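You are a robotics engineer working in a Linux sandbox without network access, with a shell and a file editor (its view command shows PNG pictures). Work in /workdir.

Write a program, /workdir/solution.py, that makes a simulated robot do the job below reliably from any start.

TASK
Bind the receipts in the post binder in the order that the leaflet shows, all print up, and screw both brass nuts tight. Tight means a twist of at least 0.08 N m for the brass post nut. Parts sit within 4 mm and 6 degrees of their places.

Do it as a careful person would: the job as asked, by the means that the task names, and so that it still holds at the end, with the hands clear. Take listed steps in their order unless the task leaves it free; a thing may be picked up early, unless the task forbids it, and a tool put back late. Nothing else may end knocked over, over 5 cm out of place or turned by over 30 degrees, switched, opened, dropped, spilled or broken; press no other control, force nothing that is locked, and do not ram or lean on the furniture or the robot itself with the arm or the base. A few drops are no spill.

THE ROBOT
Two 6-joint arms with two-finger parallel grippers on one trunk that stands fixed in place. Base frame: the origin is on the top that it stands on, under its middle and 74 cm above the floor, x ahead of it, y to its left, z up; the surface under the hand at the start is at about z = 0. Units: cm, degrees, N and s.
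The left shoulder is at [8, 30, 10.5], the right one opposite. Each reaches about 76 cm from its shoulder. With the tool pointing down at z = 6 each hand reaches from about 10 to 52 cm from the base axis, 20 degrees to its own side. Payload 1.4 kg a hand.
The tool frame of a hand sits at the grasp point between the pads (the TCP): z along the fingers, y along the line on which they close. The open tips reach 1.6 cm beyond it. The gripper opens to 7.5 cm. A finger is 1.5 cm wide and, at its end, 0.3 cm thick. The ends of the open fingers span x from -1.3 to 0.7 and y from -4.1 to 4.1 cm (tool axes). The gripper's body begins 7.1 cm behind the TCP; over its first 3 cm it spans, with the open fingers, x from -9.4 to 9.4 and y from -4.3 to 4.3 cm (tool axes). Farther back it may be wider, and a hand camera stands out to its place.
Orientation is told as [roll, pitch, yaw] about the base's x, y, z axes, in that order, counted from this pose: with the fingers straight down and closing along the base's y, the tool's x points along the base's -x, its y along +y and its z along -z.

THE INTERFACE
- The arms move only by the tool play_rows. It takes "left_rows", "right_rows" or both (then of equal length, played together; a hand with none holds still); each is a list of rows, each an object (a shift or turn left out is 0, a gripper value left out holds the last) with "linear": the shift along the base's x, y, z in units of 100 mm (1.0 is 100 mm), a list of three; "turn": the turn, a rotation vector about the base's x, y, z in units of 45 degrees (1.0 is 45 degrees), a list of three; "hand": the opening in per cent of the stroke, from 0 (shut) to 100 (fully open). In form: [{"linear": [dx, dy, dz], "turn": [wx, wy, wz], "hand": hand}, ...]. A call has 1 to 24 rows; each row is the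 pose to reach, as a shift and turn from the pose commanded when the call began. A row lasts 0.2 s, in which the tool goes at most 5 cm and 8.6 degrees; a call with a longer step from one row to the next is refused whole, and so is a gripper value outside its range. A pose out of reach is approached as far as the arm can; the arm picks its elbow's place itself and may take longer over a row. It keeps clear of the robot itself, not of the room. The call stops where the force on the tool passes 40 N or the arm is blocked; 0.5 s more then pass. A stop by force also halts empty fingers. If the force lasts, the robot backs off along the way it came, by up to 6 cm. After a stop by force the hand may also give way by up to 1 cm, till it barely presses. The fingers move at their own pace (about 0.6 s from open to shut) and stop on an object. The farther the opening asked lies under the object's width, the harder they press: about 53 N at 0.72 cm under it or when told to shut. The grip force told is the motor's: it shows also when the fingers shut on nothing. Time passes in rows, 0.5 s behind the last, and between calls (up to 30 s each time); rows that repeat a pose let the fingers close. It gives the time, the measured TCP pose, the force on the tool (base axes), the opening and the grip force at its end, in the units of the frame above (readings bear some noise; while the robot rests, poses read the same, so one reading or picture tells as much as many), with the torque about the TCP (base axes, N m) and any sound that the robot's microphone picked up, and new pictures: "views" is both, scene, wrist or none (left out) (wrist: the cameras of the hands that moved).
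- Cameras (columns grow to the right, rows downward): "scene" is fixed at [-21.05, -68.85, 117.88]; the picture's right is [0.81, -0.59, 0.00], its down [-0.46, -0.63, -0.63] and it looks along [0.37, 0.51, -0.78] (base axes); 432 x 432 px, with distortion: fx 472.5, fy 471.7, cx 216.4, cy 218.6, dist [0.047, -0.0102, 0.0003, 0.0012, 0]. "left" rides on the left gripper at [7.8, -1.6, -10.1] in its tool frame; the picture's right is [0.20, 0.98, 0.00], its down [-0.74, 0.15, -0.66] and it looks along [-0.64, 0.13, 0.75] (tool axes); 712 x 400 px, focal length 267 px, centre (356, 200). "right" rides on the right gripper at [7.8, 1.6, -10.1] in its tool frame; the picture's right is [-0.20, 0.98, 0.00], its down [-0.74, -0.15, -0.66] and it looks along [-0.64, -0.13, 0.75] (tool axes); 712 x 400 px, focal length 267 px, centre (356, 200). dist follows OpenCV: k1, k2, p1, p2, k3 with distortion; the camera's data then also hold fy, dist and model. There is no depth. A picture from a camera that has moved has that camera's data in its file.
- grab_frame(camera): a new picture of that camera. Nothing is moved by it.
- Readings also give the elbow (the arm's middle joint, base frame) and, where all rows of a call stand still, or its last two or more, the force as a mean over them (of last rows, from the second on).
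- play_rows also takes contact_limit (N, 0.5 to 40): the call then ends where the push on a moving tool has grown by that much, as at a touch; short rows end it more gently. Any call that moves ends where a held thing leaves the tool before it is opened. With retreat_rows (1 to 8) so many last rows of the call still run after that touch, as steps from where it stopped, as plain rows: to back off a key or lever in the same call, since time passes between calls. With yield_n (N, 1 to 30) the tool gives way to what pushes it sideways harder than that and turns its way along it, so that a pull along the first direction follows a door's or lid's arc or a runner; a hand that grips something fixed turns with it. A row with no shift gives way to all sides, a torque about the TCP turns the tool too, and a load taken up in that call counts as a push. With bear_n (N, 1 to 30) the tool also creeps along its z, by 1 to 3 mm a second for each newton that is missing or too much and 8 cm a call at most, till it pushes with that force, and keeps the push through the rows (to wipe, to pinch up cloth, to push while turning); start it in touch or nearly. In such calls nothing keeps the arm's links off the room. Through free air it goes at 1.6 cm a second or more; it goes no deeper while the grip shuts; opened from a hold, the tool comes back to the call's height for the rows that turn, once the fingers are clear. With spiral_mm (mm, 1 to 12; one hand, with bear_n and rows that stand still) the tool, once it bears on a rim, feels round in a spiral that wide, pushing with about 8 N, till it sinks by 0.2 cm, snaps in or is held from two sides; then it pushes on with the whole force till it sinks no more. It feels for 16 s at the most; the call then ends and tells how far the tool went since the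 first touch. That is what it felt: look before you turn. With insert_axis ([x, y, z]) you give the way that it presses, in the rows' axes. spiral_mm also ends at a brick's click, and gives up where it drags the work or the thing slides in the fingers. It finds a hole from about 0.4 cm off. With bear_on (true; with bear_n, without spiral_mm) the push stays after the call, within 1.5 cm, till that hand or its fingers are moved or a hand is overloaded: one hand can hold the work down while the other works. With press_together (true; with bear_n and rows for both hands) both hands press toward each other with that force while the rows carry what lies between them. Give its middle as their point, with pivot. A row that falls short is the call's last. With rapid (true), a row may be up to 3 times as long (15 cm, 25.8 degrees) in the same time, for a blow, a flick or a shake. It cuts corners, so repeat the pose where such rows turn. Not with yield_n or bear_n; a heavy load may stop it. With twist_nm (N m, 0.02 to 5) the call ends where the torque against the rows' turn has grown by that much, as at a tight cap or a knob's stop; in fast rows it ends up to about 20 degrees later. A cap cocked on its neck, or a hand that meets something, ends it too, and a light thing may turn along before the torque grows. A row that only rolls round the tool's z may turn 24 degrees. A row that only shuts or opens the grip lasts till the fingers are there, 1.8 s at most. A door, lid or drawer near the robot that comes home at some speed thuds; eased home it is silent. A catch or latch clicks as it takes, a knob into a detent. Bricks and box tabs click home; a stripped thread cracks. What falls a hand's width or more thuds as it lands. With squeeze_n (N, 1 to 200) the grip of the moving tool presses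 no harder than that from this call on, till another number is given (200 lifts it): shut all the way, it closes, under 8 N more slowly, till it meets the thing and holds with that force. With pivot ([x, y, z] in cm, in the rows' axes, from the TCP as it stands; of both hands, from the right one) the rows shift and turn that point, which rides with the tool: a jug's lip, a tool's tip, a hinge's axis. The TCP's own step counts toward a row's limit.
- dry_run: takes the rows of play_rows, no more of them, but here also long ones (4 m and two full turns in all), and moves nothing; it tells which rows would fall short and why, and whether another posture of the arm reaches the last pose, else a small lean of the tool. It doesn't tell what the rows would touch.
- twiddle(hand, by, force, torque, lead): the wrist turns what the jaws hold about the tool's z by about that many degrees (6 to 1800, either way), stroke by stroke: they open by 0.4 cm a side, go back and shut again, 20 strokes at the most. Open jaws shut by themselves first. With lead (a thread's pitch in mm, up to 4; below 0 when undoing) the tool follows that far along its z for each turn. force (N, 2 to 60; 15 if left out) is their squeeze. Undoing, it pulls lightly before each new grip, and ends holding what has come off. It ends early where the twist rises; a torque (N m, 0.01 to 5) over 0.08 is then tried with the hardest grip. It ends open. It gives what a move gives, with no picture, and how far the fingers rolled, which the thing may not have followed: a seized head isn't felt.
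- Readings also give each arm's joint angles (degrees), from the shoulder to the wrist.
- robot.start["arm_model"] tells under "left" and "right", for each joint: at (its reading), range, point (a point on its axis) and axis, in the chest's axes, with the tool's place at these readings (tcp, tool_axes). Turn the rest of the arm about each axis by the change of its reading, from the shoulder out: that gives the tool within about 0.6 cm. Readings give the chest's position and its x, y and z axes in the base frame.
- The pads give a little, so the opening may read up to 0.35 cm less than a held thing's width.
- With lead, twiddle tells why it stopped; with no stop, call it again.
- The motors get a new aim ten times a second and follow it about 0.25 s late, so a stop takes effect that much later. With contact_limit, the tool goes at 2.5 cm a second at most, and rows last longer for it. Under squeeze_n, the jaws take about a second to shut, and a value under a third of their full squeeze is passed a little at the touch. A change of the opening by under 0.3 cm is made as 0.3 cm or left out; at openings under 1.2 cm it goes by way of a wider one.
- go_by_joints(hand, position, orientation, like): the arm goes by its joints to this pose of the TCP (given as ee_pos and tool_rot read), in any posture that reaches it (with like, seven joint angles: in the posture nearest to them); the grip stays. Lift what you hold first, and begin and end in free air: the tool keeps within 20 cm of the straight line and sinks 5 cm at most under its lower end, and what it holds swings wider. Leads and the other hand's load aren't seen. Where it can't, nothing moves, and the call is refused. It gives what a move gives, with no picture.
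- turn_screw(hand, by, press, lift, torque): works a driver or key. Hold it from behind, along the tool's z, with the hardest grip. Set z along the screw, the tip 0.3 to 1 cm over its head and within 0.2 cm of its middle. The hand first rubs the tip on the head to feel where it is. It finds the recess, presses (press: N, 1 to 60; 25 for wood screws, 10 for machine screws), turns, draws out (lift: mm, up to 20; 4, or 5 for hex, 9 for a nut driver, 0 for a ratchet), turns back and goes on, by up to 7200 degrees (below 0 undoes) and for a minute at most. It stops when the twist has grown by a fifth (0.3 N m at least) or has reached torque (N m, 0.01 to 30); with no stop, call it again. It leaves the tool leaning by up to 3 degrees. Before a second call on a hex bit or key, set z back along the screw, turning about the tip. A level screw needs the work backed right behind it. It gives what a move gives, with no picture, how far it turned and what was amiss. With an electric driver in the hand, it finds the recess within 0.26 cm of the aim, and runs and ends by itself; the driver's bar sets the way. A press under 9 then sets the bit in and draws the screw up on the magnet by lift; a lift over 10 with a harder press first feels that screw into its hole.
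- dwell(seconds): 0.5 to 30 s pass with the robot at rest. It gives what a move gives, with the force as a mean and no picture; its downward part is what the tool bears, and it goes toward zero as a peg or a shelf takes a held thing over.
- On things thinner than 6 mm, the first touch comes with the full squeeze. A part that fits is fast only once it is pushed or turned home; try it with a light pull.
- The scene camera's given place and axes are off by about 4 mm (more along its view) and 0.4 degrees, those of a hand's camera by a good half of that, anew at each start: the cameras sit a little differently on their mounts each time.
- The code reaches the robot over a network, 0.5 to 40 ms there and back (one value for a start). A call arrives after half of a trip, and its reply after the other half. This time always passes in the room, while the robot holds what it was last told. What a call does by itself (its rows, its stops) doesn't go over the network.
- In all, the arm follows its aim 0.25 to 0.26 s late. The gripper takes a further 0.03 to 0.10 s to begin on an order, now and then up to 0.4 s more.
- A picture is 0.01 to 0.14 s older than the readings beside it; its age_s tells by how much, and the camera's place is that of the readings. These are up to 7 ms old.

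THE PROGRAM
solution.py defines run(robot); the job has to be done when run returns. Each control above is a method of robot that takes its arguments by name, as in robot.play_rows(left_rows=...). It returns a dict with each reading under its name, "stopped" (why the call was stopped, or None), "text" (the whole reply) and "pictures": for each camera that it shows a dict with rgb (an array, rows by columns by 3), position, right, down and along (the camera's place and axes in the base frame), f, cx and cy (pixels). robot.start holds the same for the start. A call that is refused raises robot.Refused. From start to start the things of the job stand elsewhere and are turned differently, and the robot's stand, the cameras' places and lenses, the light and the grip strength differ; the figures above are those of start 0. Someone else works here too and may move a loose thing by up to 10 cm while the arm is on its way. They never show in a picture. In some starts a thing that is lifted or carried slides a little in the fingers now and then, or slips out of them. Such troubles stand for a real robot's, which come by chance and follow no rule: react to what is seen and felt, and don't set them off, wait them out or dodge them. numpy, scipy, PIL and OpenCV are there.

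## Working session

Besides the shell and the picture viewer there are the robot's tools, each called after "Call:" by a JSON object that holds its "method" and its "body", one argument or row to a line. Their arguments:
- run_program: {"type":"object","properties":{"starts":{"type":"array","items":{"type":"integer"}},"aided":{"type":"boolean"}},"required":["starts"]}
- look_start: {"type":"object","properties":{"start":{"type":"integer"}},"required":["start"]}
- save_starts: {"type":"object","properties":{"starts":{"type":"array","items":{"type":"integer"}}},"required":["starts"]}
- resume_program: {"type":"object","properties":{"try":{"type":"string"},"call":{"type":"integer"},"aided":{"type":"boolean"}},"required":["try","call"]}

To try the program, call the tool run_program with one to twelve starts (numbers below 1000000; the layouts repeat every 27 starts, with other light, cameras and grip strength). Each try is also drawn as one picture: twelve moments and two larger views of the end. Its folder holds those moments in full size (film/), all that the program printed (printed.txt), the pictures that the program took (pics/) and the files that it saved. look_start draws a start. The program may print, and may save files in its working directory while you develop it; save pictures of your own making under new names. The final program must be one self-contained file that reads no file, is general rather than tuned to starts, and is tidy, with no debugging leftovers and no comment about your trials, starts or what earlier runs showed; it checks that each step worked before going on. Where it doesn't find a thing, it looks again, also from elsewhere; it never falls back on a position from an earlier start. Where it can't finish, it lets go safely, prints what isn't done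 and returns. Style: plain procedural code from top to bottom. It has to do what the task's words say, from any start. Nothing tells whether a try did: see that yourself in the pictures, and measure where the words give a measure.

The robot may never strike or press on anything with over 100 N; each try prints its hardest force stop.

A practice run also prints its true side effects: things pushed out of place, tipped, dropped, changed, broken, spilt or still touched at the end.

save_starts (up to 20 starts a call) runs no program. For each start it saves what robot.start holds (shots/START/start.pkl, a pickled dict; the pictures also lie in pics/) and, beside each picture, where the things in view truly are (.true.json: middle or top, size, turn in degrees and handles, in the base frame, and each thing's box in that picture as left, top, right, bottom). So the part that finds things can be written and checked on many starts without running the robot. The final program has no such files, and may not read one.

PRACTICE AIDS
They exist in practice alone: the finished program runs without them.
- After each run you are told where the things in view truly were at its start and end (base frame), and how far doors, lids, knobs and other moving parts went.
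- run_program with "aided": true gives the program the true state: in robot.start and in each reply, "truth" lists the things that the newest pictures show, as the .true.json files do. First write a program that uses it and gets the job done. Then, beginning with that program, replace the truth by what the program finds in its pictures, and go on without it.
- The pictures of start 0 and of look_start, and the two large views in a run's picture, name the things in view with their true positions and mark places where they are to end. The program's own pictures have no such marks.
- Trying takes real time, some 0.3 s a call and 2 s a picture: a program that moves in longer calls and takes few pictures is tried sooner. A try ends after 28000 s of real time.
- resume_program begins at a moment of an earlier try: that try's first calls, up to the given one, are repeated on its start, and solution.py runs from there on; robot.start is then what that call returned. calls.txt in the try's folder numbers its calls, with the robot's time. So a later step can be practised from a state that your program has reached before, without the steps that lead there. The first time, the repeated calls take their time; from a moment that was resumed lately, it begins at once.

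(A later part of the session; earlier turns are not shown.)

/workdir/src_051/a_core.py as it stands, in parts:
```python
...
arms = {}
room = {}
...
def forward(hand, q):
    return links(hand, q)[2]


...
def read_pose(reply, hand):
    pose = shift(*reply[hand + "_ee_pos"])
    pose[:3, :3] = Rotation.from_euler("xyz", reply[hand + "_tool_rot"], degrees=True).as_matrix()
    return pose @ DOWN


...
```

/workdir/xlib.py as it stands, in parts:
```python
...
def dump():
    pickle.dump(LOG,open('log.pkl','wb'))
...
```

```bash
cd /workdir && sed -n 1,330p src/e_task.py
```

```text
# ---------------------------------------------------------------- picking up and laying down

def over(hand, tool, height):
    """The pose so far above this one, leaning if it has to."""
    pose = leaned(hand, shift(z=height) @ tool)
    if pose is None:
        raise Trouble("a pose is out of reach")
    return pose


def ahead_of(hand, pose):
    """The pose a little higher from which the approach to this one begins."""
    return forward(hand, reaching(hand, pose) - RUN_UP * [0, 1, 0.5, 0, 0, 0] + arms[hand]["offset"])


def locate(hand, name):
    """Looks at a thing from well above, and notes its pose."""
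    seen = find_again(look_at(hand, things[name][:3, 3]), name, 14)
    if seen is None:
        for doubtful in [other for other in things if other != "board" and apart(things[other], things[name]) < 5]:
            lose(doubtful, things[doubtful])
        raise Trouble("it is not where it was")
    things[name] = seen


def close_in(hand, name, grip):
    """Goes over a thing and looks until its pose is known from near by.  Gives the tool's pose on it."""
    for _ in range(5):
        cost, pose = way_to_take(hand, name, grip, margin=0, least=1, slack=1.5)
        if cost == np.inf:
            raise Trouble("another grip is needed")
        above = over(hand, pose @ grip, 4.5)
        travel(hand, ahead_of(hand, above), opening_for(name))
        approach(hand, reaching(hand, above), learn=0.7)
        seen = find_again(look(hand), name, 8)
        note("close", name, seen, things[name])
        if seen is None:
            locate(hand, name)
            travel(hand, ahead_of(hand, above), opening_for(name))
        things[name] = seen = min(alike(name, things[name] if seen is None else seen), key=lambda one: abs(wrap(yaw_of(one) - yaw_of(pose))))
        if np.linalg.norm((seen - pose)[:3, 3]) < 1.3 and strain(hand, name, seen[None], grip, least=1, slack=1.5)[0] < np.inf:
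            return seen @ grip
    raise Trouble("its place is not clear")


def has_hold(hand, name):
    """Whether the fingers press, and are as far apart as they are on this thing."""
    width = shape_of(name)["size"][1]
    return width - 0.5 < arms[hand]["width"] < width * 1.15 + 0.1 and arms[hand]["squeeze"] > 5


def pick(hand, name, grip):
    """Takes a thing with this grip and lifts it a little."""
    arm = arms[hand]
    room["trying"] = (name, hand, grip)
    tool = close_in(hand, name, grip)
    pose = tool @ inverse(grip)
    held_off = max(shape_of(name)["depth"] - pose[2, 3], 0)  # by the table, at a thin thing that lies on it
    bias = arm["bias"]
    for _ in range(3):
        approach(hand, reaching(hand, tool), learn=0 if held_off else 0.4)
        too_high = (tool_pose(hand) - tool)[2, 3] - held_off
        if -0.19 - held_off < too_high < 0.1:
            break
    if too_high > (0.7 if name in NUTS else 0.4):
        note("gripped", name, tool, hand)
        arm["bias"] = bias
        raise Trouble("the fingers do not get down beside it")
    set_fingers(hand, 0)
    note("gripped", name, tool, hand)
    if not has_hold(hand, name):
        raise Trouble("the fingers missed it")
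    squared = pose @ shift(x=grip[0, 3]) @ turn(z=wrap(2 * yaw_of(grip)) / 2) @ shift(x=-grip[0, 3])  # by the fingers, if taken askew
    arm["holds"], arm["grasped"], arm["took at"] = name, inverse(tool_pose(hand)) @ squared, tool_pose(hand)
    room["moved"].add(name)
    lose(name, pose)
    slide(hand, over(hand, tool, 4.5))
    see_held(hand, look(hand))


def check_hold(hand):
    if not has_hold(hand, arms[hand]["holds"]):
        raise Trouble("it slipped out of the fingers")


def see_held(hand, view):
    """Measures how the held thing sits in the fingers, where it may have slid.  False if the picture does not tell."""
    arm = arms[hand]
    check_hold(hand)
    name, expected, fits = arm["holds"], tool_pose(hand) @ arm["grasped"], []
    spread = [0.3, 0.3, 0.3, 2, 2, 0.1] if name in NUTS else [1, 0.3, 0.35, 2, 4, 3]
    for slid in (0, -0.3, 0.3) if name in NUTS else (0, -0.9, 0.9, -1.8, 1.8):
        fits.append(fit(view, shape_of(name), expected @ shift(x=slid), spread))
        if fits[-1]["agree"] > 0.9:
            break
    fits.append(fit(view, shape_of(name), expected, spread, ()))
    found = max(fits, key=lambda one: one["agree"] - 0.3 * (name in NUTS) * np.linalg.norm((one["pose"] - expected)[:3, 3]))
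    if name == "strip":
        holes = find_rounds(view, found["pose"], shape_of(name)["holes"], [(0, 0.33)], 2.0)
        found = fit(view, shape_of(name), expected, spread, (4,), holes) if len(holes) == 2 else found
    note("held", name, found, expected)
    if found["agree"] >= 0.6:
        arm["grasped"] = inverse(tool_pose(hand)) @ found["pose"]
    return found["agree"] >= 0.6


def fingertip_depth(hand):
    """How far the fingertips reach below the bottom of what they hold, if they do."""
    arm = arms[hand]
    tips = carry(inverse(arm["grasped"]), [(-0.95, 0, FINGER_END), (0.55, 0, FINGER_END)])
    return max(-tips[:, 2].min() - shape_of(arm["holds"])["size"][2], 0)


def lay_down(hand, tool):
    """Takes the tool to a pose at which what it holds lies on the table or on a rest, and lets go."""
    arm = arms[hand]
    name, above = arm["holds"], over(hand, tool, 4.5)
    travel(hand, above)
    check_hold(hand)
    approach(hand, reaching(hand, tool), learn=0)
    set_fingers(hand, opening_for(name))
    pose = tool @ arm["grasped"]
    arm["holds"], things[name] = None, levelled(pose, min(lying_heights(kind_of(name)), key=lambda top: abs(top + 0.3 - pose[2, 3])))
    slide(hand, above)


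def relay(name, hand, grip, spot):
    """Moves a thing to a spot from which it is easier to take, if a look at that spot shows it to be bare."""
    view, points = look_at(hand, spot[:3, 3]), carry(spot, footprint(name))
    take_stock(view)
    for other in [other for other in things if other != "board" and gap_to(points, things[other], other) < 4]:
        seen = find_again(view, other, 3)
        things[other] = things[other] if seen is None else seen
    clutter = clutter_at(view, name, spot)
    note("relay", name, hand, grip, spot, len(clutter))
    if len(clutter) > 8:
        room["clutter"] += list(clutter[::8])
        return
    pick(hand, name, grip)
    room["clutter"].append(spot[:3, 3])
    lay_down(hand, shift(z=fingertip_depth(hand)) @ spot @ inverse(arms[hand]["grasped"]))
    room["clutter"].clear()


def is_wedged(name):
    """Whether a thing lies so close between an arm's foot and the binder that a high stack would bar the way to it."""
    if name not in things or "board" not in things:
        return False
    to_shoulder = min(bearing_of(hand, things[name][:3, 3])[1] for hand in SIDE)
    return to_shoulder < 14.2 and gap_to(carry(things[name], footprint(name)), things["board"], "board") < 6


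def move_out(name):
    """Moves a thing to where it will be easy to take when its turn comes."""
    grips = grips_for_binder(name)
    cost, *plan = plan_relay(name, grips) if grips else (np.inf,)
    if cost < np.inf:
        relay(name, *plan)


def draw_in(name):
    """Draws a thing that lies too far off for any grip nearer, with the shut fingers behind it."""
    hand = nearest_hand(things[name][:3, 3])
    locate(hand, name)
    pose, (length, width, _) = things[name], shape_of(name)["size"]
    away = np.sign(pose[:2, 1] @ (pose[:2, 3] - shoulder_of(hand)))
    way, hooks = shift(*pose[:3, 1] * away * -10), []
    for along, lean in itertools.product(np.linspace(-0.38, 0.38, 5) * length, range(0, 44, 2)):
        behind = carry(pose, [along, away * (width / 2 + 2.4), 0])
        hook = facing(hand, *bearing_of(hand, behind), 0.75 * np.sin(np.radians(lean)), lean) @ shift(-FINGER_MIDDLE, 0, -FINGER_END)
        body = carry(hook, gripper(0))
        if leeway(joints_for(hand, shift(z=2) @ hook)) > 1 and is_clear(body, floor=-3) and carry(hook, WRIST_MOTOR)[0] < SILL:
            hooks.append((lean + 2 * abs(along) + 10 * max(4 - leaflet_gap(body), 0), hook))
    if not hooks:
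        raise Trouble("it is out of reach")
    hook = min(hooks, key=lambda choice: choice[0])[1]
    note("draw in", name, hook, way)
    travel(hand, over(hand, hook, 4), opening=0)
    lose(name, way @ pose)
    slide(hand, shift(z=-0.2) @ hook, step=0.8)
    slide(hand, way @ shift(z=-0.2) @ hook, step=0.7)
    slide(hand, shift(*pose[:3, 1] * away * 2) @ way @ shift(z=4) @ hook)


# ---------------------------------------------------------------- the binder

HOVER = 0.6  # the gap between a thing and the studs before it is dipped onto them
STUD_MIDDLES = POSTS + [0, 0, POST_TOP - BOARD_TOP - 0.4]
STUD_RINGS = [(-0.45, 0.25), (0.3, 0.25), (0.4, 0.17)]  # a stud's radius at heights above its middle
CAPTURE = 0.055  # about how far off a hole may be and still go down its post
DRIFT = 0.07  # how far a dip takes the tool towards the shoulder
GIVE = 0.07  # how far the tool seems to sink in a dip that ends on a stud's tip
ERRORS = np.array(list(itertools.product(np.arange(-0.45, 0.46, 0.03), repeat=2)))


def view_past(view, shape, pose):
    """The view without the part that a thing at this pose hides."""
    length, width, height = shape["size"]
    corners = [(x * (length / 2 + 0.3), y * (width / 2 + 0.3), z) for x in (-1, 1) for y in (-1, 1) for z in (0.2, -height)]
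    border = cv2.convexHull(np.int32(np.clip(pixels(view, carry(pose, corners)), -999, 1999)))
    return dict(view, clear=cv2.fillConvexPoly(view["clear"].copy(), border, 0))


def see_top(view, guess, names):
    """The binder's pose and the studs that show, if the picture shows the topmost sheet of these things on the posts; else None."""
    sheets = [name for name in names if kind_of(name) not in METAL_KINDS]
    top = sheets[-1] if sheets else "board"
    shape, height = shape_of(top), sum(shape_of(name)["size"][2] for name in sheets)
    expected, spread = levelled(guess, BOARD_TOP + height), [1, 1, 0.6, 2, 2, 5]
    beside = [expected @ shift(y=aside) for aside in (-1.2, 1.2)]
    for rough in [expected] + candidates(view, shape, expected[2, 3], expected[:3, 3], 13, 2) + beside:
        if abs(wrap(yaw_of(rough) - yaw_of(guess))) > 90:
            rough = turned_round(shape, rough)
        open_view = view_past(view, SHAPES["strip"], rough @ shift(0, 1.7, 0.5)) if "strip" in names else view
        found = fit_closely(open_view, shape, rough, spread, (0, -0.35, 0.35))
        bare = [middle for middle, nut in zip(STUD_MIDDLES, NUTS) if nut not in names]
        studs = find_rounds(view, found["pose"] @ shift(z=-height), bare, STUD_RINGS, 0.7 if sheets else 1.3)
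        for _ in range(0 if sheets else 2):
            found = fit(view, shape, rough, spread, anchors=studs)
            studs = find_rounds(view, found["pose"], bare, STUD_RINGS, 1.0)
        note("top", top, found, expected)
        if not may_show_colour(open_view, shape, found["pose"]) and not (NUTS[0] in names and found["agree"] > 0.9):
            continue
        if found["agree"] < 0.7 or found["seen"] < 0.3 or "bundle" in top and not may_be(view, found, top):
            continue
        if learn_offsets(view, found, BOARD_TOP + height):
            return levelled(found["pose"], found["pose"][2, 3] - height), studs
    return None, []


def see_binder(view, guess, names):
    """The binder's exact pose, if the picture shows it with these things on the posts; else None."""
    binder, studs = see_top(view, guess, names)
    if binder is None or len(studs) < (0 if "strip" in names else 1 if names else 2):
        return None
    if studs:
        middles, seen = map(np.array, zip(*studs))
        step = solve(lambda change: 2 * (pixels(view, carry(binder @ nudge(change), middles)) - seen).ravel(), np.zeros(6),
                     [0.2, 0.2, 0.1, 0.01, 0.01, 1.0 if len(studs) == 2 else 0.2], scale=5)[0]
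        note("studs", "", (seen - pixels(view, carry(binder, middles))).ravel(), step[[0, 1, 2, 5]])
        binder = binder @ nudge(step)
    if "strip" in names:
        newest = names[-1] in NUTS and names[-1] not in tight
        return binder if shows_strip(view, binder) and (not newest or shows_nut(view, binder, names[-1])) else None
    return binder


def shows_strip(view, binder):
    """Whether the picture shows the strip on the posts: lying on the cover, or caught on the posts' shoulders."""
    seated = binder @ shift(0, 1.7, sum(shape_of(name)["size"][2] for name in STACK))
    fits = [fit(view, dict(SHAPES["strip"], holes=[]), seated @ shift(z=z), [0.1, 0.1, 0.1, 1, 2, 1], (3,)) for z in (0, 0.8)]
    found = max(fits, key=lambda one: one["agree"])
    note("top", "strip", found, seated)
    at = pixels(view, carry(found["pose"], [(x, y, 0) for x in np.linspace(-2.6, 2.6, 9) for y in (-0.35, 0, 0.35)]))[None]
    redness = sample(view["hue"], at)[sample(view["clear"], at) > 0.99][:, 0]
    return found["agree"] > 0.4 and len(redness) > 2 and np.median(redness) < 0.7 * HUES["maroon"][0][0]


def shows_nut(view, binder, name):
    """Whether the picture shows a nut on its post, at any height."""
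    post = binder @ shift(*POSTS[NUTS.index(name)])
    heights = np.linspace(stack_height() + 1.3, seat_of(name)[2, 3] + 0.4, 4)
    fits = [fit(view, SHAPES["nut"], post @ shift(z=z), [0.15, 0.15, 0.3, 1, 1, 0.1], (4,)) for z in heights]
    note("top", name, max(fits, key=lambda one: one["agree"]), post)
    return max(found["agree"] for found in fits) > 0.55


def keep_station(hand, binder):
    """Notes the binder's pose together with the arm's corrections, which hold best round there."""
    arm = arms[hand]
    arm["binder"] = things["board"] = binder
    arm["station"] = {key: arm[key] for key in ("offset", "doubt", "seen_at", "bias")}


def find_binder(hand, names):
    """The binder's rough pose, sought from well above and from several sides; None unless it bears just these things."""
    for aside in (0, -8, 8):
        view = look_at(hand, things["board"][:3, 3] + [0, aside, 0], BOARD_TOP + stack_height())
        arms[hand]["doubt"] = arms[hand]["doubt"] + np.eye(6) * 0.3 ** 2
        binder = see_top(view, things["board"], names)[0]
        if binder is not None:
            return binder
    return None


def measure_binder(hand, tool, opening, names):
    """Measures the binder with the empty hand at this pose in the binder's frame.  False unless it bears just these things."""
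    arm = arms[hand]
    make_way_for(hand)
    arm.update(arm.get("station", {}))
    binder = arm["binder"] if "binder" in arm and apart(arm["binder"], things["board"]) < 3.5 else None
    asides = [0, 0, 2, -2]  # after two looks in vain, the studs are viewed against another background
    for _ in range(4):
        binder = find_binder(hand, names) if binder is None else binder
        if binder is None:
            if not names:
                lose("board", things["board"])
            return False
        pose = over(hand, binder @ shift(y=asides[0]) @ tool, abs(asides[0]) / 4)
        travel(hand, ahead_of(hand, pose), opening)
        approach(hand, reaching(hand, pose))
        seen = see_binder(look(hand), binder, names)
        if seen is None:
            asides.pop(0)
        else:
            keep_station(hand, seen)
            if np.linalg.norm((seen - binder)[:3, 3]) < 1.0:
                return True
        binder = seen
    return False


def sunk_below(hand, pose):
    """How far below this pose the held thing is."""
    return (pose - tool_pose(hand) @ arms[hand]["grasped"])[2, 3]


def nearness(offset, spread):
    return np.exp(-((ERRORS - offset) ** 2).sum(axis=1) / (2 * spread ** 2))


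def dip_onto_studs(hand, touching, belief):
    """Aims the held thing where it is likeliest to go onto the studs, and dips it.  Gives how far off it was aimed.

    The belief tells for each of the ERRORS how likely it is that the thing has to be aimed that far off."""
    arm = arms[hand]
    holes = np.zeros((1, 3)) if arm["holds"] in NUTS else shape_of(arm["holds"])["holes"]
    chances = np.array([belief @ nearness(error, CAPTURE) for error in ERRORS])
```

```bash
cd /workdir && sed -n 330,760p src/e_task.py
```

```text
    chances = np.array([belief @ nearness(error, CAPTURE) for error in ERRORS])
    q = reaching(hand, shift(*ERRORS[chances.argmax()]) @ touching @ inverse(arm["grasped"]))
    for _ in range(4):
        approach(hand, q - shoulder_turn(hand, q, HOVER), learn=0.4)
        gap = -sunk_below(hand, touching)
        landing = forward(hand, arm["q"] + arm["offset"] + shoulder_turn(hand, arm["q"], gap)) @ arm["grasped"]
        offset = (carry(landing, holes) - carry(touching, holes))[:, :2].mean(axis=0)
        if gap > 0.2 and belief @ nearness(offset, CAPTURE) > 0.55 * chances.max():
            break
    check_hold(hand)
    dip(hand, gap + (1.2 if arm["holds"] in NUTS else 1.0))
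    note("dip", arm["holds"], offset, arm["aim off"], gap, sunk_below(hand, touching), hand)
    return offset


def lift_off_studs(hand, touching):
    for _ in range(3):
        if sunk_below(hand, touching) > -0.9:
            dip(hand, -sunk_below(hand, touching) - 1.8)


def press_past_shoulders(hand, touching):
    """Presses a thing that is on the studs harder and harder, until it slips over the shoulders of the posts."""
    name, first = arms[hand]["holds"], sunk_below(hand, touching)
    for depth in (1.2, 2.3):
        dip(hand, depth)
        note("press", name, depth, sunk_below(hand, touching))
        if sunk_below(hand, touching) - first > min(0.8, rise_to_tips(name) - 1.0):
            return True
    return name == "strip"


def shows_studs(hand):
    """Whether the studs show above the held thing's holes."""
    arm, view = arms[hand], look(hand)
    see_held(hand, view)
    studs = carry(tool_pose(hand) @ arm["grasped"], shape_of(arm["holds"])["holes"])
    studs[:, 2] = carry(arm["binder"], STUD_MIDDLES)[:, 2]
    return len(find_rounds(view, np.eye(4), studs, STUD_RINGS, 0.7, least=0.28)) > 0


def thread_sheet(hand, touching):
    """Gets the held thing's holes over the posts, trying about until it sinks."""
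    arm = arms[hand]
    spread = 0.09 if arm["holds"] == "strip" else 0.06
    belief = nearness(arm["aim off"], spread) + 0.03 * nearness(arm["aim off"], 0.18)
    for number in range(10):
        if not see_held(hand, look(hand)) and (number == 0 or arm["holds"] != "strip"):
            raise Trouble("it is not to be seen in the fingers")
        offset = dip_onto_studs(hand, touching, belief)
        on_studs = sunk_below(hand, touching) > 0.55
        if on_studs and press_past_shoulders(hand, touching):
            if not shows_studs(hand):
                raise Trouble("it went down beside the posts")
            arm["aim off"] = 0.65 * arm["aim off"] + 0.35 * offset
            return
        belief = belief * (1 - 0.75 * nearness(offset, CAPTURE)) * (1 if on_studs else 1 - 0.8 * nearness(offset, 0.12))
        lift_off_studs(hand, touching)
    raise Trouble("the holes do not find the studs")


def feel_for_tip(hand, touching):
    """Touches the stud's tip with the held nut's hub, on either side of its hole.

    This tells how far the nut is from the camera, which the picture leaves in doubt."""
    arm, depths = arms[hand], []
    for aside in (0.3, -0.3):
        dip_onto_studs(hand, touching, nearness(arm["aim off"] + aside * tool_pose(hand)[:2, 1], 0.09))
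        depths.append(sunk_below(hand, touching) - GIVE)
        lift_off_studs(hand, touching)
    if max(depths) > 0.7 or np.ptp(depths) > 0.22:
        raise Trouble("it is not over the stud")
    sight = (arm["grasped"] - arm["mount"])[:3, 3]
    arm["grasped"] = shift(*sight * np.mean(depths) / (tool_pose(hand)[2, :3] @ sight)) @ arm["grasped"]


def thread_nut(hand, touching):
    """Tries about with the held nut until it sinks below the stud's tip just as far as to the thread."""
    arm = arms[hand]
    if not see_held(hand, look(hand)):
        raise Trouble("it is not to be seen in the fingers")
    feel_for_tip(hand, touching)
    belief = nearness(arm["aim off"], 0.09) + 0.1 * nearness(arm["aim off"], 0.2)
    for _ in range(12):
        offset = dip_onto_studs(hand, touching, belief)
        below_tip = sunk_below(hand, touching) - GIVE
        if 0.3 < below_tip < 0.53:
            return
        lift_off_studs(hand, touching)
        if abs(below_tip) > 0.15:
            feel_for_tip(hand, touching)
        else:
            belief = belief * (1 - 0.85 * nearness(offset, 0.09))
    raise Trouble("it does not find the stud")


def thread(hand, seat):
    """Carries the held thing to the binder and gets it onto the studs."""
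    arm = arms[hand]
    arm.update(arm["station"])
    touching = arm["binder"] @ seat @ shift(z=rise_to_tips(arm["holds"]))
    arm.setdefault("aim off", DRIFT * turn(z=bearing_of(hand, touching[:3, 3])[0])[:2, 0])
    travel(hand, over(hand, touching @ inverse(arm["grasped"]), HOVER + 1.7))
    (thread_nut if arm["holds"] in NUTS else thread_sheet)(hand, touching)


def jostle(hand):
    """Pushes the strip to and fro between the loosened fingers, so that it can't stay caught on the shoulders of the posts."""
    set_fingers(hand, shape_of("strip")["size"][1] + 0.5)
    middle = tool_pose(hand)
    for aside in (0.55, -0.55, 0.55, -0.55, 0):
        slide(hand, middle @ shift(y=aside), step=0.25)


def lower(hand, seat):
    """Carries the held thing down the posts, lets go and rises again."""
    arm = arms[hand]
    name, depth = arm["holds"], fingertip_depth(hand)
    tool = arm["binder"] @ seat @ shift(z=depth + 0.2 if depth > 0 else -0.1) @ inverse(arm["grasped"])
    depth_of_posts = -carry(inverse(tool) @ arm["binder"], POSTS + [0, 0, POST_TOP - BOARD_TOP])[:, 2].min()
    if name not in NUTS:
        slide(hand, shift(z=max(depth_of_posts - 6.5, 0)) @ tool, step=0.8)
    note("lowered", name, tool)
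    if name == "strip":
        jostle(hand)
    set_fingers(hand, opening_for(name))
    arm["holds"] = None
    lose(name, arm["binder"])
    slide(hand, over(hand, tool, rise_to_tips(name) + HOVER + 0.8))


def press_down(hand, name):
    """Pushes a thing that may have stuck on the posts down to its seat, with the shut fingers between them."""
    grip = grip_on(name, 90, 0) @ shift(z=-shape_of(name)["depth"])
    poses = arms[hand]["binder"] @ shift(0, 1.7, seat_of(name)[2, 3]) @ np.array([turn(), turn(z=180)])
    tool = max(poses @ grip, key=lambda pose: leeway(joints_for(hand, pose)))
    above = over(hand, tool, rise_to_tips(name) + 1.5)
    travel(hand, above, opening=0)
    slide(hand, over(hand, tool, 0), step=0.6)
    dip(hand, 2.3)
    note("pressed down", name, hand, tool)
    slide(hand, above)


def viewpoint_for(name, grip, seat):
    return seat @ shift(z=rise_to_tips(name) + HOVER + 0.8) @ grip


def is_seated(name, hand, grip, seat):
    """Whether a thing that was let go at the binder is in its place there.  If it is not, it is pushed down once."""
    if measure_binder(hand, viewpoint_for(name, grip, seat), opening_for(name), bound + [name]):
        return True
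    if name in NUTS or room.pop("let go", None) != name:
        return False
    press_down(hand, name)
    return is_seated(name, hand, grip, seat)


def bind(name):
    """Takes a thing one step towards its place on the posts."""
    seek("board")
    grips = grips_for_binder(name)
    if not grips:
        raise Trouble("the binder is out of reach")
    if name not in things and name in room["moved"] and np.linalg.norm(likely_place(name) - things["board"][:2, 3]) < 7:
        room["trying"] = (name, *grips[0][1:3])
        if is_seated(name, *grips[0][1:]):
            bound.append(name)
            return
    seek(name)
    cost, hand, grip, seat = plan_binding(name, grips)
    plan = plan_relay(name, grips) if cost > grips[0][0] + RELAY + 9 else (np.inf,)
    if plan[0] < cost:
        relay(name, *plan[1:])
    elif cost == np.inf:
        draw_in(name)
    else:
        note("plan", name, hand, grip, seat)
        room["trying"] = (name, hand, grip)
        if not measure_binder(hand, viewpoint_for(name, grip, seat), opening_for(name), bound):
            raise Trouble("the binder is not to be seen")
        pick(hand, name, grip)
        thread(hand, seat)
        lower(hand, seat)
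        room["let go"] = name
        binder = see_binder(look(hand), arms[hand]["binder"], bound + [name])
        if binder is not None:
            keep_station(hand, binder)
            bound.append(name)


# ---------------------------------------------------------------- the nuts

PITCH = 0.08
# The squeeze in N and the twist in N m with which a nut is run down, and with which it is tightened.
# The second twist is well above what counts as tight, and less than it takes to turn the binder.
RUNNING, TIGHTENING = (20, 0.08), (27, 0.12)
THREAD_TURNS = 4.5  # a nut that resists sooner than this is not at its seat


def plan_strokes(name):
    """The hand and the grip that turn a nut furthest at a stroke, and the nut's yaws through that stroke."""
    yaws, plans = np.arange(360, -360, -6), []
    for hand, lean in itertools.product(SIDE, (0, 16, 32)):
        centre, grip = (arms[hand].get("binder", things["board"]) @ seat_of(name))[:3, 3], grip_on(name, 0, lean)
        costs = strain(hand, name, np.array([lying(*centre, yaw) for yaw in yaws]), grip, lifts=(-0.5, 2), at_binder=True, least=4)
        for span in np.split(np.arange(len(yaws)), np.flatnonzero(np.isinf(costs))):
            if len(span) > 5:
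                plans.append((costs[span[1:]].mean() - len(span) + lean + setbacks(name, hand, grip) / 3, hand, grip, yaws[span[1:]]))
    if not plans:
        raise Trouble("it is out of reach")
    return min(plans, key=lambda plan: plan[0])[1:]


def centre_on_nut(hand, grip, centre, yaw):
    """Brings the open fingers round a nut on its post, by looking at it.  Gives the middle of its top."""
    approach(hand, reaching(hand, lying(*centre, yaw) @ grip), learn=0.4)
    found = fit(look(hand), SHAPES["nut"], shift(*centre), [0.4, 0.4, 0.3, 1, 1, 0.1], (8, 5))
    note("top", "first nut", found, shift(*centre))
    if found["agree"] < 0.5:
        raise Trouble("it is not to be seen on its post")
    tool = lying(*found["pose"][:3, 3], yaw) @ grip
    for _ in range(3):
        if np.abs(tool_pose(hand) - tool)[:3, 3].max() > 0.2:
            approach(hand, reaching(hand, tool), learn=0.4)
    return found["pose"][:3, 3]


def tighten(name):
    """Screws a nut down stroke by stroke, until it has several times stood firm against short and slow strokes."""
    hand, grip, yaws = plan_strokes(name)
    arm, room["trying"] = arms[hand], (name, hand, grip)
    seat = seat_of(name) @ turn(z=np.median(yaws) - yaw_of(things["board"]))
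    if not measure_binder(hand, viewpoint_for(name, grip, seat), opening_for(name), bound):
        if measure_binder(hand, viewpoint_for(name, grip, seat), opening_for(name), bound[:-1]):
            bound.pop()
        raise Trouble("it is not to be seen on its post")
    centre = (arm["binder"] @ seat_of(name))[:3, 3]
    travel(hand, lying(*centre, yaws[0]) @ shift(z=2) @ grip, 5.0)
    stops, resisted = 0, False
    for _ in range(3000 // (6 * len(yaws)) + 18):
        squeeze, twist = TIGHTENING if resisted else RUNNING
        centre = centre_on_nut(hand, grip, centre, yaws[0])
        set_fingers(hand, 0, squeeze)
        if not has_hold(hand, name):
            raise Trouble("the fingers missed it")
        turned = -np.arange(2.5, 31, 2.5) if resisted else yaws[1:] - yaws[0]
        stroke = [reaching(hand, lying(*centre, yaws[0] + angle) @ shift(z=PITCH * angle / 360) @ grip) for angle in turned]
        follow(hand, stroke, twist_nm=twist)
        reached = np.abs(np.array(stroke) - arm["q"]).sum(axis=1).argmin()
        room["turns"][name] -= turned[reached] / 360
        stops = stops + 1 if "torque" in arm["stopped by"] else stops if resisted else 0
        resisted = "torque" in arm["stopped by"]
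        note("stroke", name, hand, stops, centre, stroke)
        set_fingers(hand, 5.0)
        if stops >= 3 and room["turns"][name] > THREAD_TURNS:
            tight.append(name)
            return slide(hand, over(hand, tool_pose(hand), 3.5))
        follow(hand, [reaching(hand, lying(*centre, yaws[0] + angle) @ shift(z=0.3) @ grip) for angle in turned[reached::-1]])
    raise Trouble("it does not get tight")


# ---------------------------------------------------------------- the job

def recover():
    """After trouble: lifts the hands clear, and puts what a hand still holds back where it took it."""
    room["failed"].append(room.pop("trying", (None,) * 3))
    for hand, arm in arms.items():
        name = arm["holds"]
        if name is not None and not has_hold(hand, name):
            lose(name, tool_pose(hand))
            arm["holds"] = name = None
        if name is None and arm["width"] > 0.5:
            set_fingers(hand, min(arm["width"] + 1.7, 7.5))
        if leeway(arm["q"]) < 2:
            follow(hand, [np.clip(arm["q"], LIMITS[:, 0] + 4, LIMITS[:, 1] - 4)])
        at_posts = not is_clear(carry(tool_pose(hand), gripper()) - [0, 0, 1], floor=-3)
        slide(hand, over(hand, tool_pose(hand), max((12 if at_posts else 7) - tool_pose(hand)[2, 3], 0)))
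        if name is not None:
            lay_down(hand, shift(z=0.1) @ arm["took at"])


def prepare(robot):
    start_arms(robot)
    room.update({"moved": set(), "rests": {}, "clutter": [], "lost at": {}, "hints": [], "failed": [], "vain searches": [],
                 "turns": dict.fromkeys(NUTS, 0.0)})
    for hand in SIDE:
        learn_mount(hand, robot.start["pictures"][hand])
        take_stock(make_view(hand, robot.start["pictures"][hand]))


def stand_ready():
    for hand in SIDE:
        slide(hand, leaned(hand, shift(z=3) @ tool_pose(hand)))
        travel(hand, forward(hand, raised(hand, arms[hand]["q"], CRUISE + 1, 19) + arms[hand]["offset"]))


def attempt(step, *arguments):
    """Takes a step.  If it goes wrong, says so and brings the hands back into order."""
    try:
        step(*arguments)
        room.pop("trying", None)
    except (Trouble, room["robot"].Refused) as trouble:
        print(*arguments, "-", trouble)
        note("TROUBLE", *arguments[:1] or [""], str(trouble))
        for _ in range(3):
            try:
                return recover()
            except (Trouble, room["robot"].Refused) as further:
                print("while clearing up -", further)
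                note("TROUBLE", "recover", str(further))


def withdraw():
    """Takes both hands well clear of the binder."""
    for hand in SIDE:
        make_way_for(other_than(hand))


def run(robot):
    prepare(robot)
    attempt(stand_ready)
    attempt(survey, ["board"])
    attempt(survey, missing(), 16)
    for name in STACK + NUTS:
        for _ in range(12):
            if name not in (tight if name in NUTS else bound) and max(map(room["vain searches"].count, ("board", name))) < 3:
                note("checkpoint", name)
                attempt(tighten if name in bound else bind, name)
        if name not in bound:
            break
        for later in 3 * STACK[5:] if len(bound) == 2 else ():
            if is_wedged(later):
                attempt(move_out, later)
    attempt(withdraw)
    undone = [name + " is not on the posts" for name in STACK + NUTS if name not in bound]
    undone += [name + " is not tight" for name in NUTS if name in bound and name not in tight]
    print("Not done: " + "; ".join(undone) if undone else "The receipts are bound and both nuts are tight.")
```

```bash
cd /workdir && cat > r9.py <<'EOF'
_play = play
def play(hand, commands, opening=None, again=True, **options):
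    import sys
    r = _play(hand, commands, opening, again, **options); R = room['robot']
    want = forward(hand, commands[-1]); d = (read_pose(R.last, hand) - want)[:3, 3]
    f = sys._getframe(1); who = f.f_code.co_name + '<' + f.f_back.f_code.co_name + '<' + f.f_back.f_back.f_code.co_name
    say('   play', hand[0], who, r, 'cmd', want[:3, 3], 'read-cmd', d, 'dq', arms[hand]['q'] - commands[-1], 'F', R.last[hand + '_ft_force'])
    return r
_run = run
def run(robot):
    try: _run(Spy(robot))
    except Exception: say(traceback.format_exc())
    finally: say('end'); pickle.dump(LOG, open('log.pkl', 'wb'))
EOF
./mk r9.py
```

```text
(no output)
```

Call:
{"method": "run_program", "body": {
  "starts": [815,819]
}}

```text
start 815: the program ran to its end; ended at 1568 s after 759 calls; force stops 0; side effects: none; picture: runs/056_start815/film.png
truly, at the start (base frame, cm): green tab card middle [14.9, 61.0, 1.4], turned 23.0 degrees; green banded receipt bundle middle [48.3, -2.1, 0.5], turned -109.0 degrees; orange tab card middle [47.2, 51.8, 1.4], turned 0.0 degrees; orange banded receipt bundle middle [16.9, 11.4, 0.5], turned 12.0 degrees; blue tab card middle [21.6, 45.1, 1.4], turned 23.0 degrees; blue banded receipt bundle middle [33.4, -4.5, 0.5], turned -70.0 degrees; red tab card middle [47.2, 43.2, 1.4], turned 0.0 degrees; red banded receipt bundle middle [19.1, -10.2, 0.5], turned 140.0 degrees; yellow tab card middle [18.3, 53.1, 1.4], turned 23.0 degrees; yellow banded receipt bundle middle [42.5, 12.3, 0.5], turned 9.0 degrees; binder front cover middle [46.5, 60.4, 1.6], turned 0.0 degrees; steel clamp strip middle [40.6, 31.4, 1.6], turned -89.0 degrees; brass post nut middle [61.0, 2.0, 0.7], turned 165.0 degrees; brass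 post nut middle [51.4, -14.3, 0.7], turned -101.0 degrees; bar rest middle [40.6, 31.4, 0.7], turned -89.0 degrees; binder back board middle [32.5, 27.4, 4.1], turned -90.0 degrees
truly, at the end (base frame, cm): green tab card middle [32.7, 26.9, 0.8], turned -94.0 degrees; green banded receipt bundle middle [32.8, 27.6, 1.3], turned -94.0 degrees; orange tab card middle [32.7, 27.0, 1.9], turned -94.0 degrees; orange banded receipt bundle middle [32.8, 27.6, 2.4], turned -94.0 degrees; blue tab card middle [32.7, 26.9, 3.0], turned -95.0 degrees; blue banded receipt bundle middle [32.7, 27.6, 3.5], turned -95.0 degrees; red tab card middle [32.7, 27.0, 4.0], turned -94.0 degrees; red banded receipt bundle middle [32.7, 27.6, 4.6], turned -94.0 degrees; yellow tab card middle [32.8, 27.0, 5.1], turned -94.0 degrees; yellow banded receipt bundle middle [32.8, 27.7, 5.7], turned -94.0 degrees; binder front cover middle [32.8, 27.7, 6.4], turned -94.0 degrees; steel clamp strip middle [34.5, 27.5, 6.9], turned 86.0 degrees; brass post nut middle [34.2, 23.6, 8.0], turned 173.0 degrees; brass post nut middle [34.7, 31.6, 8.0], turned 173.0 degrees; black gear middle [25.5, -33.0, 1.0], turned -90.0 degrees; card rest middle [17.6, 52.8, 0.7], turned -67.0 degrees
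first nut - it is not over the stud
second nut - another grip is needed
The receipts are bound and both nuts are tight.

start 819: the program ran to its end; ended at 1729 s after 958 calls; force stops 0; side effects: none; picture: runs/056_start819/film.png
truly, at the start (base frame, cm): green tab card middle [22.5, 39.4, 1.4], turned -4.0 degrees; green banded receipt bundle middle [40.3, -12.0, 0.5], turned -158.0 degrees; orange tab card middle [47.2, 31.8, 1.4], turned 0.0 degrees; orange banded receipt bundle middle [17.0, -16.5, 0.5], turned 11.0 degrees; blue tab card middle [21.5, 22.3, 1.4], turned -4.0 degrees; blue banded receipt bundle middle [54.9, -33.2, 0.5], turned -33.0 degrees; red tab card middle [47.2, 23.2, 1.4], turned 0.0 degrees; red banded receipt bundle middle [19.5, -0.6, 0.5], turned 88.0 degrees; yellow tab card middle [22.0, 30.9, 1.4], turned -4.0 degrees; yellow banded receipt bundle middle [21.5, -34.7, 0.5], turned -66.0 degrees; binder front cover middle [46.5, 40.4, 1.6], turned 0.0 degrees; steel clamp strip middle [47.3, 3.6, 1.6], turned -91.0 degrees; brass post nut middle [40.3, 4.0, 0.7], turned -48.0 degrees; brass post nut middle [45.8, -22.2, 0.7], turned 69.0 degrees; card rest middle [46.5, 31.8, 0.7], turned -90.0 degrees; card rest middle [21.3, 30.9, 0.7], turned -94.0 degrees
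truly, at the end (base frame, cm): green tab card middle [32.3, 7.2, 0.8], turned -92.0 degrees; green banded receipt bundle middle [32.3, 7.8, 1.3], turned -92.0 degrees; orange tab card middle [32.2, 7.3, 1.9], turned -92.0 degrees; orange banded receipt bundle middle [32.3, 8.0, 2.4], turned -92.0 degrees; blue tab card middle [32.2, 7.3, 3.0], turned -92.0 degrees; blue banded receipt bundle middle [32.3, 8.0, 3.5], turned -92.0 degrees; red tab card middle [32.3, 7.3, 4.0], turned -92.0 degrees; red banded receipt bundle middle [32.3, 8.0, 4.6], turned -92.0 degrees; yellow tab card middle [32.3, 7.1, 5.1], turned -92.0 degrees; yellow banded receipt bundle middle [32.3, 8.0, 5.7], turned -92.0 degrees; binder front cover middle [32.3, 7.9, 6.4], turned -92.0 degrees; steel clamp strip middle [34.0, 7.9, 6.9], turned 88.0 degrees; brass post nut middle [34.2, 11.8, 8.0], turned -44.0 degrees; brass post nut middle [33.9, 3.8, 8.0], turned 143.0 degrees; small black stamp middle [23.0, 56.5, 2.9], turned -83.0 degrees; black gear middle [25.5, -53.0, 1.0], turned -90.0 degrees
strip - a move was stopped
strip - the holes do not find the studs
second nut - it is not where it was
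The receipts are bound and both nuts are tight.
```

```bash
cd /workdir; grep -n '!!' runs/056_start815/notes.txt | cut -c1-330 | head -30; echo; grep -n '!!' runs/056_start819/notes.txt | cut -c1-330 | head -30; echo; n=$(grep -n "another grip" runs/056_start815/notes.txt | head -1 | cut -d: -f1); sed -n "$((n-8)),$((n+40))p" runs/056_start815/notes.txt | cut -c1-230
```

```text
522:[564 731s]    !! play_rows stopped in row 3 (left hand): the held thing left the tool; the commanded pose is now the measured one ['stopped in row 3 (left hand): the held thing left the tool; the commanded pose is now the measured one']

[611 1152s]    play l set_fingers<tighten<attempt True cmd [34.66 32.05  9.54] read-cmd [-0.01  0.02  0.  ] dq [ 0.02 -0.02  0.01  0.02  0.11  0.11] F [-0.4, 0.1, -0.3]
[612 1153s]    play l follow<slide<tighten True cmd [34.61 31.95 14.29] read-cmd [-0.15  0.1  -0.89] dq [-0.33  0.88  1.08 -0.43 -0.11  0.73] F [0.4, -0.9, -3.5]
[613 1160s]    play l follow<travel<make_way_for True cmd [12.97 49.74 13.24] read-cmd [-0.05  0.06 -0.02] dq [ 0.13  0.52 -0.34  0.28  0.66  1.  ] F [3.8, 3.1, 3.0]
[614 1163s]    play r follow<travel<look_at True cmd [32.44  6.29 12.56] read-cmd [-0.28 -0.22  0.66] dq [-0.24 -2.79  3.34 -1.78 -0.8   0.72] F [-7.4, -10.0, -5.7]
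[615 1163s] == relay second nut right straight lean 38 along -1 [34.    7.81  1.3 ] [ 0.  0. 60.] from [58.67  1.8   1.3 ] [ 0.  0. -0.] 0
[616 1166s]    play r follow<travel<close_in True cmd [59.32  1.91  8.8 ] read-cmd [-0.49 -0.55  0.8 ] dq [-0.08 -1.52  0.62  1.56  0.79  0.99] F [-14.9, -7.4, -3.0]
[617 1169s]    play r approach<close_in<pick True cmd [58.28  1.65  5.25] read-cmd [ 0.26 -0.23  2.24] dq [-0.53 -1.7  -1.04  0.95 -0.93 -0.46] F [1.1, 0.1, 3.7]
[618 1169s] close second nut [1.65 0.53 0.  ] [ 0.  0. -0.] 
[618 1169s] TROUBLE second nut another grip is needed
[619 1170s]    play l set_fingers<recover<attempt True cmd [12.97 49.74 13.24] read-cmd [-0.1   0.03 -0.05] dq [ 0.05  0.41 -0.19  0.23  0.64  0.82] F [1.8, 2.1, 1.9]
[620 1171s]    play l follow<slide<recover True cmd [12.89 49.8  13.5 ] read-cmd [-0.06 -0.07 -0.32] dq [-0.26  0.18  0.62 -0.37 -0.    0.8 ] F [1.9, 2.2, -0.3]
[621 1172s]    play r set_fingers<recover<attempt True cmd [58.28  1.65  5.25] read-cmd [ 0.13 -0.32  1.71] dq [-0.52 -1.65 -0.2   0.67 -0.87 -0.46] F [-2.8, -1.7, 1.4]
[622 1173s]    play r follow<slide<recover True cmd [58.31  1.43  6.64] read-cmd [ 0.23 -0.19  1.17] dq [-0.31 -2.44  2.8  -2.2  -0.11  0.25] F [-15.8, -9.6, -2.6]
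[623 1179s]    play r follow<travel<make_way_for True cmd [ 25.18 -30.16  12.97] read-cmd [0.66 0.19 0.  ] dq [ 0.14  0.62 -0.67 -0.85 -0.65 -0.53] F [4.9, 0.3, 3.4]
[624 1184s]    play l follow<travel<look_at True cmd [33.37  6.55 12.65] read-cmd [-0.54  0.15  0.29] dq [ 0.02 -1.56  1.59 -0.34 -0.45  1.27] F [-7.4, 7.1, -5.0]
[625 1184s] == relay second nut left straight lean 38 along -1 [32.    7.81  1.3 ] [  0.   0. -40.] from [60.32  2.33  1.3 ] [ 0.  0. 40.] 0
[626 1187s]    play l follow<travel<close_in True cmd [61.75  2.03  9.31] read-cmd [-0.79 -0.13  0.66] dq [ 0.3  -1.59  1.1   1.02 -0.62 -0.2 ] F [-7.4, 4.7, -1.0]
[627 1189s]    play l approach<close_in<pick True cmd [60.56  1.93  5.74] read-cmd [-0.11 -0.32  1.75] dq [ 0.01 -1.49 -0.55  0.66 -1.09  0.08] F [-8.8, 4.2, 0.7]
[628 1189s] close second nut [-1.04 -0.09  0.  ] [0. 0. 0.] 
[629 1192s]    play l approach<pick<relay True cmd [59.95  1.65  0.75] read-cmd [ 0.29 -0.56  2.14] dq [-0.15 -1.07 -2.12  1.47 -1.83 -0.32] F [3.3, -2.2, 5.8]
[630 1195s]    play l approach<pick<relay True cmd [59.88  1.79  0.5 ] read-cmd [ 0.29 -0.49  2.37] dq [-0.28 -1.52 -1.73  1.32 -2.2  -0.65] F [8.3, -3.2, 8.8]
[631 1198s]    play l approach<pick<relay True cmd [59.83  1.85  0.26] read-cmd [ 0.24 -0.43  2.6 ] dq [-0.37 -1.65 -2.14  2.08 -2.38 -0.49] F [7.6, -2.6, 8.6]
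[632 1199s]    play l set_fingers<pick<relay True cmd [59.83  1.85  0.26] read-cmd [ 0.53 -0.56  2.62] dq [-0.09 -1.67 -1.62  0.62 -1.12 -0.02] F [3.5, -1.6, 5.6]
[632 1199s] gripped [ 0.29 -0.14  0.59] F [3.5, -1.6, 5.6] T [0.01, 0.17, -0.13] w 2.07 g 50.3
[633 1200s]    play l follow<slide<pick True cmd [60.1   1.66  5.45] read-cmd [-0.12 -0.04  0.85] dq [ 0.02 -2.07  2.5  -1.65  0.05  1.15] F [-15.1, 7.6, -4.0]
[634 1200s] held second nut ag 0.52 seen 0.52 d [ 0.27 -0.02  0.33] [ 0.08 -1.69  0.  ]  
[635 1205s]    play l follow<travel<lay_down True cmd [32.64  7.59  6.25] read-cmd [0.16 0.34 0.51] dq [-0.32 -0.69 -0.63  1.3   0.84  0.93] F [0.0, -0.5, 3.6]
[636 1208s]    play l approach<lay_down<relay True cmd [32.71  8.    1.78] read-cmd [ 0.4  -0.32  1.08] dq [-0.48 -1.02 -1.27  1.1  -0.99 -0.26] F [0.9, 1.5, 5.8]
[637 1209s]    play l set_fingers<lay_down<relay True cmd [32.71  8.    1.78] read-cmd [0.83 0.21 1.18] dq [-0.78 -1.21 -1.19  1.01  0.64 -0.56] F [-0.9, 2.8, 8.3]
[638 1210s]    play l follow<slide<lay_down True cmd [32.97  7.11  8.32] read-cmd [-0.09  0.53 -1.02] dq [-0.03  0.6   1.35 -0.82  1.11  0.07] F [0.7, 1.8, -4.3]
[638 1210s] == plan second nut left straight lean 0 along -0 [4.   1.7  8.45] [ 0. -0. 80.] from [32.    7.81  1.3 ] [  0.   0. -40.]
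[639 1214s]    play l follow<travel<measure_binder True cmd [34.41 23.04 13.07] read-cmd [-0.16  0.26  0.04] dq [ 0.08 -1.06  1.08 -0.66  0.8  -0.38] F [-7.5, 0.8, -4.1]
[640 1216s]    play l approach<measure_binder<bind True cmd [33.91 23.36 11.11] read-cmd [0.03 0.08 0.69] dq [-0.51 -1.07 -0.45  0.38 -0.7  -0.47] F [0.0, 1.7, 3.0]
[641 1216s] stud  [-1.5 -0.5] 0.48
[641 1216s] top cover ag 0.97 seen 0.64 d [-0.02  0.33 -0.01] [-0.05 -0.7  -2.42]  
[641 1216s] studs  [-1.35 -0.22] [ 0.08 -0.01 -0.   -0.  ]
[641 1216s] top strip ag 0.88 seen 1.00 d [ 0.   -0.01 -0.  ] [ 0.21 -0.72 -0.06]  
[642 1220s]    play l follow<travel<close_in True cmd [33.61  6.06  8.1 ] read-cmd [ 0.04  0.29 -0.31] dq [-0.24  0.76 -0.32  0.65  0.56  0.84] F [5.3, -5.5, 2.6]
[643 1222s]    play l approach<close_in<pick True cmd [33.32  6.78  5.61] read-cmd [ 0.24 -0.02  0.95] dq [-0.55 -1.13 -0.67  0.49 -0.8  -0.38] F [0.3, 2.0, 3.1]
[644 1222s] close second nut [-0.08  0.49  0.  ] [ 0.  0. -0.] 
[645 1225s]    play l approach<pick<bind True cmd [33.47  7.32  0.99] read-cmd [ 0.42 -0.15  0.92] dq [-0.58 -0.93 -0.94  0.61 -0.78 -0.22] F [1.1, 0.7, 3.1]
[646 1226s]    play l set_fingers<pick<bind True cmd [33.47  7.32  0.99] read-cmd [ 0.43 -0.14  0.9 ] dq [-0.61 -0.92 -0.92  0.57 -0.78 -0.24] F [1.5, -0.1, 5.4]
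[646 1226s] gripped [ 0.09 -0.04  0.03] F [1.5, -0.1, 5.4] T [-0.1, 0.13, -0.06] w 2.07 g 50.2
[647 1227s]    play l follow<slide<pick True cmd [33.9   7.05  7.51] read-cmd [ 0.05  0.24 -1.51] dq [-0.44  1.95  0.79 -0.93  0.03  0.93] F [-0.6, 0.4, -3.3]
[648 1227s] held second nut ag 1.00 seen 0.51 d [0.05 0.04 0.2 ] [0.21 0.2  0.  ]  
[649 1230s]    play l follow<travel<thread True cmd [34.03 23.03 12.75] read-cmd [-0.01 -0.1  -0.39] dq [ 0.66  1.36 -0.56  0.62  0.91  0.3 ] F [8.3, -3.0, 2.4]
[650 1230s] held second nut ag 1.00 seen 0.51 d [-0.08 -0.01  0.11] [ 0.15  0.76 -0.  ]  
[651 1233s]    play l approach<dip_onto_studs<feel_for_tip True cmd [34.34 23.42 10.02] read-cmd [0.09 0.   0.64] dq [-0.48 -0.8  -0.62  0.47 -0.78 -0.05] F [0.1, 1.3, 3.1]
[652 1235s]    play l dip<dip_onto_studs<feel_for_tip True cmd [34.39 23.35  8.69] read-cmd [0.05 0.08 1.22] dq [-0.3  -2.18 -0.4   0.49 -0.12  0.41] F [-6.1, 2.0, 5.3]
```

```bash
cd /workdir && grep -h "out of reach" runs/*/notes.txt runs/*/printed.txt 2>/dev/null | grep '!!' | cut -c1-420 | sed 's/^\[[^]]*\]//' | sed 's/[0-9.]\+/N/g' | sort | uniq -c | sort -rn | head -12; grep -l "out of reach" runs/*/notes.txt | tail -12
```

```text
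     11     !! play_rows None ["left hand out of reach, approached as far as the arm can: row N (row N: the arm would meet the robot's body; short by N cm and N degrees)"]
      2     !! play_rows None ["left hand out of reach, approached as far as the arm can: row N (row N: the arm can't take that pose from this posture; short by N cm and N degrees)"]
      1     !! play_rows None ['right hand out of reach, approached as far as the arm can: row N (row N: joint N at its end (N is at the shoulder); short by N cm and N degrees)']
      1     !! play_rows None ['left hand out of reach, approached as far as the arm can: row N (row N: joint N at its end (N is at the shoulder); short by N cm and N degrees)']
      1     !! play_rows None ["right hand out of reach, approached as far as the arm can: row N (row N: the arm would meet the robot's body; short by N cm and N degrees)"]
      1     !! play_rows None ["right hand out of reach, approached as far as the arm can: row N (row N: the arm can't take that pose from this posture; short by N cm and N degrees)"]
      1     !! play_rows None ["left hand out of reach, approached as far as the arm can: row N (row N: the arm can't take that pose from this posture; short by N cm and N degrees)", ]
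runs/029_start61/notes.txt
runs/030_start61/notes.txt
runs/031_start60/notes.txt
runs/031_start65/notes.txt
runs/031_start68/notes.txt
runs/031_start78/notes.txt
runs/033_start227/notes.txt
runs/034_start278/notes.txt
runs/034_start282/notes.txt
runs/037_start333/notes.txt
runs/037_start339/notes.txt
runs/038_start347/notes.txt
```

```bash
cd /workdir; grep -h '!!' runs/0[3-5]*/notes.txt | cut -c1-300 | sed 's/^\[[^]]*\]//' | sed 's/[0-9.]\+/N/g' | cut -c1-200 | sort | uniq -c | sort -rn | head -20
```

```text
     17     !! play_rows stopped in row N (left hand): the torque grew by the amount asked; the commanded pose is now the measured one ['stopped in row N (left hand): the torque grew by the amount asked; the 
     11     !! play_rows None ["left hand out of reach, approached as far as the arm can: row N (row N: the arm would meet the robot's body; short by N cm and N degrees)"]
      8     !! play_rows stopped in row N (left hand): the held thing left the tool; the commanded pose is now the measured one ['stopped in row N (left hand): the held thing left the tool; the commanded pose
      5     !! play_rows stopped in row N (right hand): the held thing left the tool; the commanded pose is now the measured one ['stopped in row N (right hand): the held thing left the tool; the commanded po
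      4     !! play_rows stopped in row N (left hand): the force on the tool passed its limit at N N (the readings are from after the stop); the commanded pose is now the measured one ['stopped in row N (left
      2     !! play_rows stopped in row N (right hand): the arm was blocked; the commanded pose is now the measured one ['the right forearm leant on something, up to N N', 'stopped in row N (right hand): the 
      2     !! play_rows stopped in row N (left hand): the held thing left the tool; the commanded pose is now the measured one ['heard: thud', 'stopped in row N (left hand): the held thing left the tool; the
      2     !! play_rows None ["left hand out of reach, approached as far as the arm can: row N (row N: the arm can't take that pose from this posture; short by N cm and N degrees)"]
      1     !! play_rows None ['right hand out of reach, approached as far as the arm can: row N (row N: joint N at its end (N is at the shoulder); short by N cm and N degrees)']
      1     !! play_rows None ['left hand out of reach, approached as far as the arm can: row N (row N: joint N at its end (N is at the shoulder); short by N cm and N degrees)']
      1     !! play_rows None ["right hand out of reach, approached as far as the arm can: row N (row N: the arm would meet the robot's body; short by N cm and N degrees)"]
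      1     !! play_rows None ["right hand out of reach, approached as far as the arm can: row N (row N: the arm can't take that pose from this posture; short by N cm and N degrees)"]
```

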